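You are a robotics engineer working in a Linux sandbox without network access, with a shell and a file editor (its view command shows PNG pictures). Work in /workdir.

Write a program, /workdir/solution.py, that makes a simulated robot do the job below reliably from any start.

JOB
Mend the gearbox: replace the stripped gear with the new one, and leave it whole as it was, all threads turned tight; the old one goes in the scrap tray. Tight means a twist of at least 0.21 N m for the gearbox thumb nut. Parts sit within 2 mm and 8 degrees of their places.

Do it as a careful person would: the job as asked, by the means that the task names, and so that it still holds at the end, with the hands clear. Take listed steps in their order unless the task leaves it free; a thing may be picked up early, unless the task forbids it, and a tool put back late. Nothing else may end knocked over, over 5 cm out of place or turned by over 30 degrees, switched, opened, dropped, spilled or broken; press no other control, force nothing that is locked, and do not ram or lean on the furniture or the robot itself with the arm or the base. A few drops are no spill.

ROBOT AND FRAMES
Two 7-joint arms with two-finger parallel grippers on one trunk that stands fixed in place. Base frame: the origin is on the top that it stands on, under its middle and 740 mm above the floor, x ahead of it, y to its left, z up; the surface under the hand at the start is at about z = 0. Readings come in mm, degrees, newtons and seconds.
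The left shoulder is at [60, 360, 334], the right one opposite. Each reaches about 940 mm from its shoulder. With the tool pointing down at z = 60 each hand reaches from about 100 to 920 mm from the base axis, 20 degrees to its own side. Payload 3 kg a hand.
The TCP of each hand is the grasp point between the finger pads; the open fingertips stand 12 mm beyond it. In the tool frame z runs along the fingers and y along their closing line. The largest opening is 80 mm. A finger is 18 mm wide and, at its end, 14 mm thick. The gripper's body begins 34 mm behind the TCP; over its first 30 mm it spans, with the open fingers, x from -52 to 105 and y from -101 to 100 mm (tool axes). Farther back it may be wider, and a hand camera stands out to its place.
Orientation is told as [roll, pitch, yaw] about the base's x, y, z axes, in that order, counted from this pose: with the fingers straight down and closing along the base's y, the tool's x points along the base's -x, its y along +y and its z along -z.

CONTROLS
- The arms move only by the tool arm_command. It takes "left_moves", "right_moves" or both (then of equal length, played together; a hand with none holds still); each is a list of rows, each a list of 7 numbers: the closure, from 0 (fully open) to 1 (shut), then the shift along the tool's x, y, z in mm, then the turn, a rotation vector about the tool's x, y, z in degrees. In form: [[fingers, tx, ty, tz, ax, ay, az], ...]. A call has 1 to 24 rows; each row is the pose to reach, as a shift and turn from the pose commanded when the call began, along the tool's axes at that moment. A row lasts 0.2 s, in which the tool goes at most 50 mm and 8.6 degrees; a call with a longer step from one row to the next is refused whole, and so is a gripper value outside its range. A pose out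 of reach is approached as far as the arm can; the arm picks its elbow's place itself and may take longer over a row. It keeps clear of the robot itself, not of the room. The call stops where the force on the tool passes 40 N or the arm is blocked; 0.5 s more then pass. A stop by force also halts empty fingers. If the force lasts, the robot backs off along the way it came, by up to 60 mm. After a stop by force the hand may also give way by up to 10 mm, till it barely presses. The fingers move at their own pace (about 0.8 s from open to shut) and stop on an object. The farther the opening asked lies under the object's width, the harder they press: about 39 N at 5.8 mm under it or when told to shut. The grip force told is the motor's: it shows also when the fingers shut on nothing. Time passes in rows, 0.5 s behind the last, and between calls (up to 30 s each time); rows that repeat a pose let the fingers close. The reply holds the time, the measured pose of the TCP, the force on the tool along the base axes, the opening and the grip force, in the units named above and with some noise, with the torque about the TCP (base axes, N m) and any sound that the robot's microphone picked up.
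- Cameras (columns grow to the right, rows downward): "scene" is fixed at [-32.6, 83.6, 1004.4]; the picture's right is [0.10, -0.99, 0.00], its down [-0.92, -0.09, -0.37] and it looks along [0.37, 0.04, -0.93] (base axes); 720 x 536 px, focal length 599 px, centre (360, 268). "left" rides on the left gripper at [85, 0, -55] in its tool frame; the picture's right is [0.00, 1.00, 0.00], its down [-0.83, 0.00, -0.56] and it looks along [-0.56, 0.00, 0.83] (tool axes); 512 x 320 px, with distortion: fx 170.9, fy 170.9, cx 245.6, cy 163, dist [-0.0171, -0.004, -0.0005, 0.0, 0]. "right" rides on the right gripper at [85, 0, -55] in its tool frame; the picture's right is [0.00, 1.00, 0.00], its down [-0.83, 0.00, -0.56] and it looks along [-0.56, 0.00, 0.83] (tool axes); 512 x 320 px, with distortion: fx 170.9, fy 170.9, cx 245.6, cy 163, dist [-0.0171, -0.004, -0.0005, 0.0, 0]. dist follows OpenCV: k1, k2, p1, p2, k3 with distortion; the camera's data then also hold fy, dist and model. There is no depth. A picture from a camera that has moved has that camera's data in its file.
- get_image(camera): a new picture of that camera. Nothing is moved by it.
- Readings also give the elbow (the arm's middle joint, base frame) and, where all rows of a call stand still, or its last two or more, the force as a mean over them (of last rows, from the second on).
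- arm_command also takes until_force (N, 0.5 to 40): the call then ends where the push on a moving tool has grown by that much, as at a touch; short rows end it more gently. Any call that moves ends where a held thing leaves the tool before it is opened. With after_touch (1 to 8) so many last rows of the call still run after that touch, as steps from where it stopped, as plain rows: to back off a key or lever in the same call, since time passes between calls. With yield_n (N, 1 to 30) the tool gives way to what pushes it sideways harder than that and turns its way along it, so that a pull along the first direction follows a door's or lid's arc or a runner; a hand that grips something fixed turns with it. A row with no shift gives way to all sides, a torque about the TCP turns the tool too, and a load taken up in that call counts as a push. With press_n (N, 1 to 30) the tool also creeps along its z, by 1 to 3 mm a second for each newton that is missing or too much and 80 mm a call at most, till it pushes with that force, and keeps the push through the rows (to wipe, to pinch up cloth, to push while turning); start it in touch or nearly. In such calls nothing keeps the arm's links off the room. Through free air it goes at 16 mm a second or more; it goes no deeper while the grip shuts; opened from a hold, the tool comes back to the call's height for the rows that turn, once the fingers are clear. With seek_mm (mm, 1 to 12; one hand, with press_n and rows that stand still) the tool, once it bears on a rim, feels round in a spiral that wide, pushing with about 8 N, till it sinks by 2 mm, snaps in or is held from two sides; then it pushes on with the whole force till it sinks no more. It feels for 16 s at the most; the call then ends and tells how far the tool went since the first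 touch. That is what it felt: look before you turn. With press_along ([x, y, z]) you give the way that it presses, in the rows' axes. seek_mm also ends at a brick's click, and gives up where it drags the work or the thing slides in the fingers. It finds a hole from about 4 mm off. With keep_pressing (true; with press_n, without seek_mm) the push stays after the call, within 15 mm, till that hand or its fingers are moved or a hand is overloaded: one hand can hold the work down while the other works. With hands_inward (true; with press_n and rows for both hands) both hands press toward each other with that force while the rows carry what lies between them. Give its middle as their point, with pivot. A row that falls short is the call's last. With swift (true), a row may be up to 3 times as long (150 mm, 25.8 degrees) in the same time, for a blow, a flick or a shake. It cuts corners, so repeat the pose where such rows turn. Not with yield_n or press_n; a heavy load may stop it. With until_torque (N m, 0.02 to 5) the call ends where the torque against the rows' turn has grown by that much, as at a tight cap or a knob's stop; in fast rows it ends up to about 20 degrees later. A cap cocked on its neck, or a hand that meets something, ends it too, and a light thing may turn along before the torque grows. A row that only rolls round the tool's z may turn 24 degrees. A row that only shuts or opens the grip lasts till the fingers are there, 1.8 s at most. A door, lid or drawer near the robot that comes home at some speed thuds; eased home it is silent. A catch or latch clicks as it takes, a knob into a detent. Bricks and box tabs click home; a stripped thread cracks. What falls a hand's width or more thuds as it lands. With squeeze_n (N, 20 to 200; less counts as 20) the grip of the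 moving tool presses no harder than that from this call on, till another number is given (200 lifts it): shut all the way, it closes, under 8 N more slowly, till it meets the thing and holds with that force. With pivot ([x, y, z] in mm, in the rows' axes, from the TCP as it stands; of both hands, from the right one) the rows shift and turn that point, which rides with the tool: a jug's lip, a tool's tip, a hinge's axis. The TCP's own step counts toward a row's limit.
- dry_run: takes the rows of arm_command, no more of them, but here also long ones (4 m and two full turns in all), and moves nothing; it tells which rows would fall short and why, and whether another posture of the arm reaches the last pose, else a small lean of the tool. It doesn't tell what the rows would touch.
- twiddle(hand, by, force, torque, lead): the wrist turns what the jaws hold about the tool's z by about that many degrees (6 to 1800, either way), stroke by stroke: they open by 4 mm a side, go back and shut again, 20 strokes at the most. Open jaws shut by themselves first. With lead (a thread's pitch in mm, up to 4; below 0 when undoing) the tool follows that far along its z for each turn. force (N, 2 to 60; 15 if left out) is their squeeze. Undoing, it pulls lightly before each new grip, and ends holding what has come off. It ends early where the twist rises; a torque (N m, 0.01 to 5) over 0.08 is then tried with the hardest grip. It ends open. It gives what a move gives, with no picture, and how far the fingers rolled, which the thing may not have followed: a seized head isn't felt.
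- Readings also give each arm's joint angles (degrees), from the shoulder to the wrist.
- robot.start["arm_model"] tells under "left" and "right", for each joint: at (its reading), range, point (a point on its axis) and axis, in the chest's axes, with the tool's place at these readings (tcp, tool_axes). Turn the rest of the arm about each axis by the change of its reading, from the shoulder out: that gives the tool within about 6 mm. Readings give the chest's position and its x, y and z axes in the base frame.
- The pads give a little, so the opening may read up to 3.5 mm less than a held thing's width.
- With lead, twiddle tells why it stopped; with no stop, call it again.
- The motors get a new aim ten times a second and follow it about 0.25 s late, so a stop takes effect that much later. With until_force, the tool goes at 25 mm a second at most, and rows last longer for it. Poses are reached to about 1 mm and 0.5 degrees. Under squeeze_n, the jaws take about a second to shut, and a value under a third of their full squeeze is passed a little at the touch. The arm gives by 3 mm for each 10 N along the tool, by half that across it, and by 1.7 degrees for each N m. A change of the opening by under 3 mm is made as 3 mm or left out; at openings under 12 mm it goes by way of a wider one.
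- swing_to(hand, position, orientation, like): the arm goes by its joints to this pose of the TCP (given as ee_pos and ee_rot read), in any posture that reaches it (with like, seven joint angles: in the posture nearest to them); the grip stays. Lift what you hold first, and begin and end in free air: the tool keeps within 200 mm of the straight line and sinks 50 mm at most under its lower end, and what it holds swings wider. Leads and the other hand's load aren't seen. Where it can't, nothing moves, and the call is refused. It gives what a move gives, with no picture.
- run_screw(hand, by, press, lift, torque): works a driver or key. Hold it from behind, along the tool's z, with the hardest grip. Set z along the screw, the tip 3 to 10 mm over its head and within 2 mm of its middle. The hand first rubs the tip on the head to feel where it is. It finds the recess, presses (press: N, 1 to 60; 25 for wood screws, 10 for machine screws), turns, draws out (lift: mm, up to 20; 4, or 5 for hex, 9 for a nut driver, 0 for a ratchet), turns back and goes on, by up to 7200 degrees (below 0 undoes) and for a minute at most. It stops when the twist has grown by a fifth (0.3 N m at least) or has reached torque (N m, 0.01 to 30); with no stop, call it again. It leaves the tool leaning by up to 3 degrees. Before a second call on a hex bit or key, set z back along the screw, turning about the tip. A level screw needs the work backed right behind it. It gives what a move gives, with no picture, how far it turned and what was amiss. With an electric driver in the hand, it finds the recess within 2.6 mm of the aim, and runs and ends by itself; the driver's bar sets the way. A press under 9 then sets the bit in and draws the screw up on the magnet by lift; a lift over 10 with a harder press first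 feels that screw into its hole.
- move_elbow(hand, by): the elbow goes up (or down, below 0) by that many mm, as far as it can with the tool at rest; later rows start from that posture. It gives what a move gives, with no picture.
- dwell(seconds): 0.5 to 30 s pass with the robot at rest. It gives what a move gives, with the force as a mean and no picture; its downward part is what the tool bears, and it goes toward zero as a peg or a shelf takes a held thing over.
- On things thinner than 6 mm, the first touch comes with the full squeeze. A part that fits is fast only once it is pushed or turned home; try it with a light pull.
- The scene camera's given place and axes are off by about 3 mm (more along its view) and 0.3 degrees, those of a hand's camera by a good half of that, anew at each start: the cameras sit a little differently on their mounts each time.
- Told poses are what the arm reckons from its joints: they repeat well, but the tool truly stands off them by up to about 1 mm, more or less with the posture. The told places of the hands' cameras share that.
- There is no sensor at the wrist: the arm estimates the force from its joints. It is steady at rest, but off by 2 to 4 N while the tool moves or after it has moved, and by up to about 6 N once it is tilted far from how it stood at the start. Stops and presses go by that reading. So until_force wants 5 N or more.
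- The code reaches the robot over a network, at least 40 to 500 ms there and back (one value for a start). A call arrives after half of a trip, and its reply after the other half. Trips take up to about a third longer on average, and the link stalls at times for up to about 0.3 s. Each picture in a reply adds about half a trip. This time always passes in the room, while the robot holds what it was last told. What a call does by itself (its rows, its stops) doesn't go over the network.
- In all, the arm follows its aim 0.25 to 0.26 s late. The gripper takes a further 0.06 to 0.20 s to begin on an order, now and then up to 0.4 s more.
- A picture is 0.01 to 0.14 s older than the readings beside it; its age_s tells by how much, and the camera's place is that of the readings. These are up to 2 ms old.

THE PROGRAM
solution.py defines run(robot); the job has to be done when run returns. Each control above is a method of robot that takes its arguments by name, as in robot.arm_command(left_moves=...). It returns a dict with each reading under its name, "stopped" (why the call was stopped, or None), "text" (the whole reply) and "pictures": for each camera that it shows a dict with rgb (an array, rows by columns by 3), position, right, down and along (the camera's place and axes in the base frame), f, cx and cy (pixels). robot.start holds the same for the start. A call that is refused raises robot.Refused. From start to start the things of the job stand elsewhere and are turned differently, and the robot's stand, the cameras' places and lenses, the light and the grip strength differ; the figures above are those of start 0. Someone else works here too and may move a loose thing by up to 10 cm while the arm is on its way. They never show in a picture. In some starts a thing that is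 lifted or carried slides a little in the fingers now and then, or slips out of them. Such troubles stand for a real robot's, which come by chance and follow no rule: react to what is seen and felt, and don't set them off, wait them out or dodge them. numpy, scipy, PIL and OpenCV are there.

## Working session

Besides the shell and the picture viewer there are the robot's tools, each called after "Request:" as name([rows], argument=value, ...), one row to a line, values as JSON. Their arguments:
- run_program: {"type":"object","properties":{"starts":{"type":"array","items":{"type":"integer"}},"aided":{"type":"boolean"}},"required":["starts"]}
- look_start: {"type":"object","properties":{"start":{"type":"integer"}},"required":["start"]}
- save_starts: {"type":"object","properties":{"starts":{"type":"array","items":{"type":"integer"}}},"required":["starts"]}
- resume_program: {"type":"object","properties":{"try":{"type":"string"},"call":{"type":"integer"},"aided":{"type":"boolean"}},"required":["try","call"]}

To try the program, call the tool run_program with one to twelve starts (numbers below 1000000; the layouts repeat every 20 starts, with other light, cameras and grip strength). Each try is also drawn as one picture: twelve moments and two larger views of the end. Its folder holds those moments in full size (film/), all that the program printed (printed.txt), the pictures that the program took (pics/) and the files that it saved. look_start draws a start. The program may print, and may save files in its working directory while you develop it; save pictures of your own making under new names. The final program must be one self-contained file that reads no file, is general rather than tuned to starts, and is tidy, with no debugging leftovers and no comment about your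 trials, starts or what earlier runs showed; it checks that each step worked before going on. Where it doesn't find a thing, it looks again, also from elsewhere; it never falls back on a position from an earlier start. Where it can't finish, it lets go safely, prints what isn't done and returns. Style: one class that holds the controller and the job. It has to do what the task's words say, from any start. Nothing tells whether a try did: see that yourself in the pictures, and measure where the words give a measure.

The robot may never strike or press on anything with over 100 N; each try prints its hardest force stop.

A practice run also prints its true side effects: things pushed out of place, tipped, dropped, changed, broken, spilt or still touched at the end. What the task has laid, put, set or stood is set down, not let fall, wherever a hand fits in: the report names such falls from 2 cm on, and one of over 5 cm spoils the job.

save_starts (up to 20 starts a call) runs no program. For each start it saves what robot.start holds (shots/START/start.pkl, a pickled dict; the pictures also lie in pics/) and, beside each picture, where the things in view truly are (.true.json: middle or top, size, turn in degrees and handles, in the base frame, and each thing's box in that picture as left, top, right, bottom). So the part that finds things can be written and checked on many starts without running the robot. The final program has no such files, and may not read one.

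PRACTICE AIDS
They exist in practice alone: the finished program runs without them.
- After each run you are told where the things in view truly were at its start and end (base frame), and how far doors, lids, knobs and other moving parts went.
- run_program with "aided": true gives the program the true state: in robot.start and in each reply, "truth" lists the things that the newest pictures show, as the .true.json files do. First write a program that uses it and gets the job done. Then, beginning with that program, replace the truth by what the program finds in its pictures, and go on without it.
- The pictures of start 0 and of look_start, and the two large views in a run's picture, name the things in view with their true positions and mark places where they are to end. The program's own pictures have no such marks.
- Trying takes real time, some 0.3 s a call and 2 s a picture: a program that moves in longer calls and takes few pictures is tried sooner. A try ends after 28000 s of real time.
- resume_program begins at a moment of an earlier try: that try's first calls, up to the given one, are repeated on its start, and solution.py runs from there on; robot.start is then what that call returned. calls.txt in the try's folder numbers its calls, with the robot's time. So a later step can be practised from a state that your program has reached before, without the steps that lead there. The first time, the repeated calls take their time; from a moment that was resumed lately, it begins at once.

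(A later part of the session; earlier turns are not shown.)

```bash
cd /workdir && wc -l dev/core.py dev/job.py dev/dbg.py && cat dev/mk.sh && cat dev/job.py
```

```text
  413 dev/core.py
  586 dev/job.py
   52 dev/dbg.py
 1051 total
#!/bin/bash
cd /workdir/dev; cat core.py job.py > full.py
if [ "$1" = final ]; then cp full.py ../solution.py; else cat full.py dbg.py > ../solution.py; fi
python -m pyflakes full.py 2>/dev/null; python -c "import full"


# ---------------------------------------------------------------- the controller and the job

SIDES = {"left": 1, "right": -1}
OTHER = {"left": "right", "right": "left"}
SHOULDERS = {hand: np.array([60.0, 360.0 * side]) for hand, side in SIDES.items()}
TRAVEL_HEIGHT, SURVEY_HEIGHT = 120.0, 330.0
AREA = np.array([310.0, 0.0]), np.array([300.0, 560.0])
SURVEY_POINTS = [(350, -50), (350, 120), (400, -130), (300, 20)]
PALM = at_height(level_grid([26, 0], (80, 102))[::3, ::3].reshape(-1, 2), -34)
GRIP_AXES = np.array([[0.0, 1, 0], [1, 0, 0], [0, 0, -1]])  # of a held part, in the tool's frame
APPROACH = Pose(-25 * UP, np.eye(3))
SHUT, LIGHT_GRIP = 0, NUT.width - 2
TIGHT, TIGHT_ENOUGH = 0.36, 0.27  # N m
ATTEMPTS = 10


class Mishap(Exception):
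    """A step has gone wrong, and may be tried again."""


class GearboxMender:
    """Works with one arm at a time, while the other waits high up."""

    def __init__(self, robot):
        self.robot, self.readings = robot, robot.start
        self.rigs, self.mounts, self.openings = {}, {}, {}
        for self.hand in SIDES:
            picture, tool = robot.start["pictures"][self.hand], self.tool()
            self.rigs[self.hand] = Pose(to_local(tool, np.array(picture["position"])), camera_axes(picture) @ tool.R)
            self.openings[self.hand] = 80.0
        self.places = {}
        self.held = self.grasp = None
        self.free_mat = self.room = None
        self.views = []

    # ------------------------------------------------------------ moving

    def reading(self, name):
        return self.readings[f"{self.hand}_{name}"]

    def tool(self):
        R = Rotation.from_euler("xyz", self.reading("ee_rot"), degrees=True).as_matrix()
        return Pose(np.array(self.reading("ee_pos"), float), R @ TOOL_DOWN)

    def command(self, rows, **options):
        """Play rows of opening, shift and turn; tells why they were stopped, if they were."""
        moves = [[1 - opening / 80, *map(float, motion)] for opening, *motion in rows]
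        try:
            self.readings = self.robot.arm_command(**{f"{self.hand}_moves": moves}, **options)
        except self.robot.Refused as refusal:
            raise Mishap(f"a move was refused: {refusal}") from refusal
        self.openings[self.hand] = rows[-1][0]
        if self.held:
            part = self.held
            self.places[part] = compose(self.tool(), self.grasp)
            if self.reading("gripper_width") < part.width - 7:
                self.held = None
                raise Mishap(f"the {part.name} has slipped out of the fingers")
        return self.readings["stopped"]

    def roll(self, angles, **options):
        """Turn about the tool's axis through these angles, clockwise as seen from above."""
        return self.command([(self.openings[self.hand], 0, 0, 0, 0, 0, angle) for angle in angles], **options)

    def set_fingers(self, opening):
        self.command([(opening, 0, 0, 0, 0, 0, 0)])

    def follow(self, waypoints, step=40, **options):
        """Go in straight lines through the waypoints; tells why the arm was stopped, if it was."""
        start = last = self.tool()
        path = []
        for goal in waypoints:
            distance, angle = gap(last, goal)
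            count = int(max(distance / step, angle / 8)) + 1
            path += [between(last, goal, k / count) for k in range(1, count + 1)]
            last = goal
        while path:
            leg, path = path[:22], path[22:]
            steps = [compose(inverse(start), pose) for pose in leg]
            if stopped := self.command([(self.openings[self.hand], *p, *turn_vector(R)) for p, R in steps], **options):
                return stopped
            start = leg[-1]
        return None

    def feel(self, shift, step=1.5, force=7):
        """Go slowly by a shift in the base frame; tells whether something was met on the way."""
        tool = self.tool()
        return bool(self.follow([Pose(tool.p + shift, tool.R)], step, until_force=force))

    def miss(self, goal):
        return max(gap(self.tool(), goal))

    def settle(self, goal):
        """Go to a pose nearby and correct what the arm has missed it by."""
        self.follow([goal], 10)
        for _ in range(3):
            tool = self.tool()
            if apart(tool, goal) < 0.5 and self.miss(goal) < 1.2:
                return
            self.follow([between(tool, goal, 0.6)])
        if self.miss(goal) > 2.5:
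            raise Mishap("the hand cannot be set in place")

    def reach_margin(self, xy, hand=None):
        """How far points lie inside the ring that an arm works well in."""
        radius = np.linalg.norm(xy[..., :2] - SHOULDERS[hand or self.hand], axis=-1)
        return np.minimum(radius - 325, 810 - radius)

    def easy_yaw(self, xy):
        """The tool's yaw at a point with the wrist in the middle of its range."""
        x, y = xy[:2] - SHOULDERS[self.hand]
        return np.degrees(np.arctan2(y, x)) - 12 * SIDES[self.hand]

    def wrist_turn(self, pose):
        return wrap(heading(pose.R @ TOOL_DOWN) - self.easy_yaw(pose.p))

    def travel(self, goal):
        """Go up, across above all things, and down to a pose, wide of both shoulders."""
        start = self.tool()
        level = min(max(start.p[2], goal.p[2]), SURVEY_HEIGHT)

        def climb(pose):
            poses = [pose]
            if pose.p[2] < TRAVEL_HEIGHT - 3:
                poses.append(raised(pose, TRAVEL_HEIGHT - pose.p[2]))
            if poses[-1].p[2] < level - 20:
                xy = away_from(SHOULDERS[OTHER[self.hand]], pose.p[:2], 290)
                poses += [Pose(at_height(xy, z), pose.R) for z in (poses[-1].p[2], level)]
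            return poses

        up, down, across = climb(start), climb(goal)[::-1], []
        wrist_turns = self.wrist_turn(start), self.wrist_turn(goal)
        if apart(start, goal) > 60 or np.ptp(wrist_turns) > 120:
            middle = (up[-1].p + down[0].p) / 2
            xy = away_from(SHOULDERS[self.hand], middle[:2], 330)
            across = [pointing_down(xy, middle[2], self.easy_yaw(xy) + np.mean(wrist_turns))]
        # A repeated pose keeps the arm from cutting the corner there.
        if self.follow(up[1:] + up[1:][-1:] + across + down[:-1][:1] + down) or self.miss(goal) > 8:
            raise Mishap("the hand did not get where it was sent")

    def rest(self):
        """Take the arm out of the other's way."""
        self.travel(pointing_down([430, 340 * SIDES[self.hand]], 620))

    def use(self, hand):
        if hand != self.hand:
            self.rest()
            self.hand, self.views = hand, []

    def best_hand(self, *poses):
        """The hand that reaches all these poses best; the one at work if it reaches them at all."""
        margins = {hand: min(self.reach_margin(pose.p, hand) for pose in poses) for hand in SIDES}
        hand = self.hand if margins[self.hand] >= 0 else max(margins, key=margins.get)
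        return hand, margins[hand]

    def roomiest(self, poses, opening, part=None):
        """Of these tool poses, the one that leaves most room for fingers, palm and wrist."""
        bodies = self.bodies(part)
        tips = np.array([[x, side * (opening / 2 + y), 12] for x in (-9, -3, 3, 9) for y in (0, 7, 14) for side in (1, -1)])

        def merit(pose):
            palm = to_base(pose, PALM)
            palm_gap = min(clearance(bodies, palm), self.on_map(self.room, palm).min() - 10)
            wrist_margin = 97 - abs(self.wrist_turn(pose))
            return (12 * min(clearance(bodies, to_base(pose, tips)), 6) + 4 * min(palm_gap, 15)
                    + 5 * min(wrist_margin, 0) + min(wrist_margin, 30) + 0.05 * wrist_margin)

        return max(poses, key=merit)

    # ------------------------------------------------------------ looking

    def look(self):
        picture = self.robot.get_image(camera=self.hand)["pictures"][self.hand]
        return make_view(picture, self.tool().p, self.rigs[self.hand], self.mounts.get(self.hand, np.zeros(6)),
                         self.reading("gripper_width") + 5)

    def bodies(self, but=None):
        return [(pose, thing.solids) for thing, pose in self.places.items() if thing is not but]

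    def on_map(self, layer, points):
        return sample(layer, (points[..., :2] - level_grid(*AREA)[0, 0])[..., ::-1] / CELL)

    def on_stud(self, thing):
        return apart(self.places[thing], self.places[GEARBOX]) < 3

    def height(self, part):
        return self.places[part].p[2] - self.places[GEARBOX].p[2]

    def seat(self, part, height=None):
        return compose(self.places[GEARBOX], upright([0, 0], part.seat if height is None else height))

    def note_gearbox(self, pose):
        """Take a new pose of the gearbox, which carries along what is on its stud."""
        motion = compose(pose, inverse(self.places[GEARBOX]))
        for thing in [thing for thing in self.places if thing is not self.held and self.on_stud(thing)]:
            self.places[thing] = compose(motion, self.places[thing])

    def survey(self, wanted=None):
        """Find the gearbox, the trays and the free mat from high above, and the part that is wanted."""
        for xy in SURVEY_POINTS:
            self.travel(pointing_down(np.array(xy) * [1, -SIDES[self.hand]], SURVEY_HEIGHT, pitch=20))
            view = self.look()
            found = {thing: likely_places(view, thing, *AREA) for thing in (GEARBOX, SCRAP_TRAY, SPARES_TRAY)}
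            found = {thing: places[0][1] for thing, places in found.items() if places and places[0][0] > 0.55}
            if GEARBOX not in found or SCRAP_TRAY not in found:
                continue
            gearbox = fit([view], GEARBOX, found.pop(GEARBOX), (4, 4, 0, 0, 0, 4), self.bodies(GEARBOX)).pose
            self.places.setdefault(GEARBOX, gearbox)
            self.note_gearbox(gearbox)
            self.places.update(found)
            self.map_table(view)
            if wanted is None:
                return
            if place := self.search(view, wanted, *AREA, least_quality=0.3):
                self.places[wanted] = place
                return
        raise Mishap(f"the {wanted.name if wanted else 'gearbox or the scrap tray'} is not to be seen")

    def map_table(self, view):
        """Note how far each point of the table is from anything on the mat, and from the tall things round it."""
        points = at_height(level_grid(*AREA), 0)
        bare = ndimage.median_filter(plan_view(view, "mat", points), 3) > 0.5
        patches, _ = ndimage.label(~bare & ~hidden(self.bodies(), points, camera(view)[0], 14))
        at_border = np.concatenate([patches[0], patches[-1], patches[:, 0], patches[:, -1]])
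        self.free_mat = CELL * ndimage.distance_transform_edt(bare)
        self.room = CELL * ndimage.distance_transform_edt(~np.isin(patches, at_border[at_border > 0]))

    def search(self, view, part, middle, half_size, heights=(2,), least_quality=0.6):
        """Where a picture shows a part lying, on the table or higher up on the gearbox; None if nowhere."""
        gearbox, fits = self.places[GEARBOX], []

        def allowed(points):
            if points[0, 0, 2] > BODY.top:
                return outside(BODY, to_local(gearbox, points)[..., :2]) < 0
            return (self.on_map(self.room, points) > 15) & ~hidden([(gearbox, GEARBOX.solids)], points, camera(view)[0])

        for height in heights:
            for score, guess in likely_places(view, part, middle, half_size, height, allowed):
                found = fit([view], part, guess, (3, 3, 2, 2, 2, 4 if part is BAR else 0), self.bodies(part))
                if found.quality >= least_quality:
                    fits.append((score + found.quality, found.pose))
        return max(fits, key=lambda entry: entry[0])[1] if fits else None

    def search_stud(self, view, part):
        """Where a picture shows a part on the stud; None if it is not there."""
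        slack = (0.3, 0.3, 3, 1, 1, 2 if part is BAR else 0)
        found = best_fit(fit([view], part, self.seat(part, height), slack, self.bodies(part))
                         for height in np.arange(part.seat, STUD_TOP + 2, 6))
        if found.quality < 0.6:
            return None
        local = compose(inverse(self.places[GEARBOX]), found.pose)
        return spun(self.seat(part, max(local.p[2], part.seat)), heading(local.R))

    def viewpoint(self, place, swing=0):
        yaw = self.easy_yaw(place.p) + swing
        poses = [pointing_down(place.p[:2] + 25 * direction(yaw + more), TRAVEL_HEIGHT, yaw + more)
                 for more in (0, 20, -20, 40, -40, 60, -60)]
        return next((pose for pose in poses if self.on_map(self.room, to_base(pose, PALM)).min() > 0), poses[0])

    def measure_gearbox(self, view):
        """Measure the gearbox anew from close by; tells whether it still stands where it stood."""
        last = self.places[GEARBOX]
        found = fit([view], GEARBOX, last, (3, 3, 0, 0, 0, 3), self.bodies(GEARBOX))
        if found.quality < 0.6:
            self.survey()
            return False
        self.note_gearbox(found.pose)
        return True

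    def calibrate(self):
        """Learn how the hand's camera sits on its mount, from three views of the gearbox."""
        gearbox, views = self.places[GEARBOX], []
        for swing in (75, 0, -75):
            yaw = self.easy_yaw(gearbox.p) + swing
            self.travel(pointing_down(gearbox.p[:2] + 35 * direction(yaw), TRAVEL_HEIGHT, yaw))
            views.append(self.look())
        for _ in range(2):
            gearbox, quality, mount = fit(views, GEARBOX, gearbox, (5, 5, 1, 0, 0, 4), self.bodies(GEARBOX),
                                          (2, 2, 2, 0.3, 0.3, 0.3))
        if quality < 0.6:
            self.survey()
            raise Mishap("the gearbox is not where it was")
        self.mounts[self.hand] = mount
        self.note_gearbox(gearbox)

    def locate(self, part, onward):
        """Find a part from above, with the hand that is to take it on to the pose onward."""
        if part not in self.places:
            self.survey(part)
        for swing in (0, 0, 50, -50, 0):
            last = self.places[part]
            hand, margin = self.best_hand(last, onward)
            self.use(hand if margin >= 0 else self.best_hand(last)[0])
            if self.hand not in self.mounts and self.reach_margin(self.places[GEARBOX].p) >= 0:
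                self.calibrate()
            self.travel(self.viewpoint(self.places[part], swing))
            view = self.look()
            near_gearbox = apart(self.places[part], self.places[GEARBOX]) < 100
            if near_gearbox and not self.measure_gearbox(view):
                continue
            last = self.places[part]
            place = self.search_stud(view, part) if near_gearbox else None
            place = place or self.search(view, part, last.p[:2], (150, 150), (2, 38, 52, 68) if near_gearbox else (2,))
            if place:
                self.places[part], self.views = place, [view]
                if apart(place, last) < 25:
                    return
            elif swing:
                self.survey(part)
        raise Mishap(f"the {part.name} was not found")

    def measure_grasp(self, view):
        """See how the held part lies in the fingers, where it may have slid or tipped."""
        part, tool = self.held, view["tool"]
        slides = (Pose(np.array([aside, 0, down]), turn([0, pitch, 0]))
                  for pitch, aside, down in product((0, 12, -12), (0, 4, -4), (0, 4, 8)))
        found = best_fit(fit([view], part, compose(tool, compose(slide, self.grasp)), (0.2, 2, 2, 3, 0.1, 0.1))
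                         for slide in slides)
        if found.quality < 0.6:
            raise Mishap(f"the {part.name} does not lie well in the fingers")
        seen = compose(inverse(tool), found.pose)
        shifted = np.abs(seen.p - self.grasp.p) > 0.8
        tipped = np.linalg.norm(turn_vector(self.grasp.R.T @ seen.R)) > 2.5
        self.grasp = Pose(np.where(shifted | tipped, seen.p, self.grasp.p), seen.R if tipped else self.grasp.R)
        self.places[part] = compose(self.tool(), self.grasp)

    def meshing_turn(self, view):
        """The turn at which the middle gear's teeth fall between those of both its neighbours."""
        total = 0j
        for neighbour in (PINION, PLATFORM):
            phase = tooth_phase([view], neighbour, self.places[GEARBOX], self.bodies())
            total += np.exp(1j * np.radians(180 - phase * neighbour.teeth))
        return np.degrees(np.angle(total)) / 24

    # ------------------------------------------------------------ taking and putting

    def grips(self, part, place, grasp=None):
        """The tool poses that hold a part at a place, one for each turn that leaves it looking the same."""
        grasp = grasp or Pose(part.depth * UP, GRIP_AXES)
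        return [compose(spun(place, yaw), inverse(grasp)) for yaw in np.arange(0, 360, part.period)]

    def nearest(self, poses):
        tool = self.tool()
        return max(poses, key=lambda pose: np.trace(pose.R.T @ tool.R))

    def reach_for(self, part):
        """Set the open fingers round a part, after a last look at it from close by."""
        on_stud = self.on_stud(part)
        opening = part.width + (part.play if on_stud else 14)
        self.set_fingers(opening)
        self.travel(compose(self.roomiest(self.grips(part, self.places[part]), opening, part), APPROACH))
        view = self.look()
        if on_stud:
            if not self.measure_gearbox(view):
                raise Mishap("the gearbox has been moved")
        else:
            place, quality, _ = fit([*self.views, view], part, self.places[part], (3, 3, 5, 4, 4, 3 if part is BAR else 0),
                                    self.bodies(part))
            if quality < 0.65:
                raise Mishap(f"the {part.name} is no longer where it was")
            self.places[part] = place if tilt(place) > 5 else upright(place.p[:2], max(place.p[2], 0), heading(place.R))
        grip = self.nearest(self.grips(part, self.places[part]))
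        self.settle(compose(grip, APPROACH))
        self.feel(grip.R @ -APPROACH.p, step=2.5, force=8)
        if self.tool().p[2] > grip.p[2] + 3.5:
            raise Mishap(f"the fingers met something beside the {part.name}")

    def pick(self, part):
        self.reach_for(part)
        if part is NUT and self.on_stud(part):
            self.run_nut(-1)
        self.set_fingers(SHUT)
        if abs(self.reading("gripper_width") - part.width + 1) > 2.5:
            raise Mishap(f"the fingers did not close well on the {part.name}")
        along, _, depth = to_local(self.tool(), self.places[part].p)
        self.held, self.grasp = part, Pose(np.array([along, 0, depth]), GRIP_AXES)
        self.lift()

    def lift(self):
        """Draw the held part straight up, off the stud or off the table."""
        part = self.held
        rise = STUD_TOP + 6 - self.height(part) if self.on_stud(part) else 15
        if self.feel(rise * UP, step=3, force=12):
            self.release()
            raise Mishap(f"the {part.name} is stuck")

    def release(self):
        part, self.held = self.held, None
        self.set_fingers(part.width + part.play)

    def set_down(self, xy, floor):
        part = self.held
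        poses = [compose(upright(xy, floor, yaw), inverse(self.grasp)) for yaw in range(0, 360, 15)]
        goal = self.roomiest(poses, part.width + part.play, part)
        self.travel(raised(goal, TRAVEL_HEIGHT - goal.p[2]))
        if not self.feel((goal.p[2] + 14 - TRAVEL_HEIGHT) * UP, step=5, force=10):
            self.feel(-20 * UP)
        if self.tool().p[2] > goal.p[2] + 13:
            self.survey()
            raise Mishap(f"something is in the way where the {part.name} was to lie")
        self.release()

    def park(self, onward=GEARBOX):
        """Set the held part down on free mat, in reach of the hand that is to take it onward."""
        grid, gearbox = level_grid(*AREA), self.places[GEARBOX]
        from_gearbox = outside(BODY, to_local(gearbox, at_height(grid, 0))[..., :2])
        margins = [self.free_mat - (60 if self.held is BAR else 40), self.room - 105, from_gearbox - 90]
        margins += [self.reach_margin(grid, hand) - 20 for hand in (self.hand, self.best_hand(self.places[onward])[0])]
        margins += [np.linalg.norm(grid - shoulder, axis=2) - 230 for shoulder in SHOULDERS.values()]
        margins += [np.linalg.norm(grid - place.p[:2], axis=2) - 100
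                    for thing, place in self.places.items() if thing is not self.held]
        merit = np.min(margins, axis=0).clip(None, 8) - 0.06 * from_gearbox
        self.set_down(grid[np.unravel_index(merit.argmax(), merit.shape)], 0)

    def scrap(self):
        for _ in range(4):
            last = self.places[SCRAP_TRAY]
            self.travel(self.viewpoint(last))
            found = likely_places(self.look(), SCRAP_TRAY, last.p[:2], (130, 130))
            if not found or found[0][0] < 0.6:
                self.survey()
                continue
            tray = self.places[SCRAP_TRAY] = found[0][1]
            if apart(tray, last) < 25:
                return self.set_down(tray.p[:2], TRAY_FLOOR)
        raise Mishap("the scrap tray was not found")

    def fit_on(self):
        """Slide the held part down the stud to its seat; the nut is then run down its thread."""
        part = self.held
        seated = self.roomiest(self.grips(part, self.seat(part), self.grasp), part.width + part.play, part)
        self.travel(raised(seated, STUD_TOP + 13 - part.seat))
        view = self.look()
        if not self.measure_gearbox(view):
            raise Mishap("the gearbox has been moved")
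        self.measure_grasp(view)
        above = spun(self.seat(part, STUD_TOP + 5), self.meshing_turn(view) if part is NEW_GEAR else 0)
        self.settle(self.nearest(self.grips(part, above, self.grasp)))

        end = THREAD_START if part is NUT else part.seat
        for attempt in range(1, 6):
            self.feel((end - 4 - self.height(part)) * UP)
            if self.height(part) < end + 2.5:
                break
            if self.height(part) < PINION.top + 4:
                self.roll(attempt * np.array([1.5, 3, 1.5, 0, -1.5, -3, -1.5, 0]), press_n=5)
            else:
                self.roll([0, 0], press_n=7, seek_mm=2 + attempt)
        else:
            self.lift()
            raise Mishap(f"the {part.name} does not go down the stud")
        if part is NUT:
            self.roll(np.linspace(0, 90 + self.wrist_turn(self.tool()), 10), press_n=4)
        self.release()
        if part is NUT:
            self.run_nut(1)

    # ------------------------------------------------------------ the nut

    def turn_back(self, wrist_turn, foot):
        """Open the fingers, turn the wrist back and set them level with the nut."""
        opening = NUT.width + NUT.play
        tool = self.tool()
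        back, sink = self.wrist_turn(tool) - wrist_turn, tool.p[2] - self.seat(NUT, foot).p[2] - NUT.depth
        rows = [(opening, 0, 0, 0, 0, 0, angle) for angle in np.linspace(0, back, int(abs(back) / 23) + 2)]
        if self.command(rows + [(opening, 0, 0, sink, 0, 0, back)]):
            raise Mishap("the fingers met something beside the thumb nut")

    def run_nut(self, way):
        """Turn the nut by half turns until it is seen off its thread (way -1) or nearly down (way 1)."""
        end, grip, spare_strokes, near = (NUT.seat, LIGHT_GRIP, -1, 2) if way > 0 else (THREAD_START, SHUT, 2, 0.8)
        for _ in range(3):
            start = min(self.height(NUT), THREAD_START)
            for stroke in range(int(abs(end - start) / (LEAD / 2)) + spare_strokes):
                foot = min(start - way * stroke * LEAD / 2, THREAD_START)
                self.turn_back(way * 90, foot)
                catching = dict(press_n=4) if way > 0 and foot > THREAD_START - LEAD else {}
                if self.command([(grip, 0, 0, 0, 0, 0, angle) for angle in np.linspace(0, way * 180, 9)], **catching):
                    raise Mishap("the thumb nut does not turn")
            self.turn_back(0, end)
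            view = self.look()
            if not self.measure_gearbox(view) or not (place := self.search_stud(view, NUT)):
                break
            self.places[NUT] = place
            if way * (self.height(NUT) - end) < near:
                return
        raise Mishap("the thumb nut has not got to the end of its thread")

    def twist(self, angle):
        """Turn on by a little and read the torque against that."""
        self.roll([angle])
        return self.reading("ft_torque")[2]

    def tighten(self):
        """Turn the nut on in small steps; tells whether it was felt to be tight and then seen on its seat."""
        if not self.bring(NUT, GEARBOX, self.is_seated, self.fit_on):
            return False
        self.reach_for(NUT)
        for _ in range(5):
            self.turn_back(90, NUT.seat)
            idle = np.mean([self.twist(3) for _ in range(6)])
            self.set_fingers(SHUT)
            twists, strained = [0] * 4, 0
            while self.wrist_turn(self.tool()) > -90 and np.mean(twists[-4:]) < TIGHT and strained < 16:
                twists.append(self.twist(3 if max(twists[-2:]) > 0.2 else 10) - idle)
                strained += np.mean(twists[-4:]) > TIGHT_ENOUGH
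            self.set_fingers(NUT.width + NUT.play)
            if np.mean(twists[-4:]) >= TIGHT or strained >= 8:
                self.locate(NUT, self.places[GEARBOX])
                return self.is_seated(NUT, 1.3)
        return False

    # ------------------------------------------------------------ the job

    def is_aside(self, part):
        return outside(BODY, to_local(self.places[GEARBOX], self.places[part].p)[:2]) > 0

    def is_scrapped(self, part):
        x, y, z = to_local(self.places[SCRAP_TRAY], self.places[part].p)
        return max(abs(x), abs(y)) < 48 and z < 15

    def is_seated(self, part, within=2.2):
        return self.on_stud(part) and self.height(part) < part.seat + within

    def bring(self, part, onward, arrived, deliver):
        """Tells whether a part is seen to have arrived; if it has not, takes it there or to the other hand."""
        self.locate(part, self.places[onward])
        if arrived(part):
            return True
        self.pick(part)
        if self.best_hand(self.places[onward])[0] == self.hand:
            deliver()
        else:
            self.park(onward)
        return False

    def find_things(self):
        self.hand = "left"
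        self.use("right")
        self.survey(NEW_GEAR)
        self.places.update({part: self.seat(part) for part in (NUT, BAR, OLD_GEAR)})
        return True

    def free_hand(self):
        if self.held:
            self.park()
        elif self.openings[self.hand] < NUT.width:
            self.set_fingers(NUT.width + NUT.play)

    def attempt(self, step):
        """Repeat a step until it tells that it is done."""
        for _ in range(ATTEMPTS):
            try:
                self.free_hand()
                if step():
                    return True
            except Mishap as mishap:
                print(f"Trying again: {mishap}.")
        return False

    def stand_clear(self):
        self.rest()
        return True

    def mend(self):
        steps = {
            "find the gearbox, the new gear and the scrap tray": self.find_things,
            "take off the thumb nut": partial(self.bring, NUT, GEARBOX, self.is_aside, self.park),
            "take off the bridge bar": partial(self.bring, BAR, GEARBOX, self.is_aside, self.park),
            "scrap the stripped gear": partial(self.bring, OLD_GEAR, SCRAP_TRAY, self.is_scrapped, self.scrap),
            "fit the new gear": partial(self.bring, NEW_GEAR, GEARBOX, self.is_seated, self.fit_on),
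            "put the bridge bar back": partial(self.bring, BAR, GEARBOX, self.is_seated, self.fit_on),
            "put the thumb nut back and turn it tight": self.tighten,
        }
        to_do = list(steps)
        while to_do and self.attempt(steps[to_do[0]]):
            to_do.pop(0)
        if not self.attempt(self.stand_clear):
            to_do.append("take the hand clear")
        print(f"Not done: {'; '.join(to_do)}." if to_do else "The gearbox is mended.")


def run(robot):
    GearboxMender(robot).mend()
```

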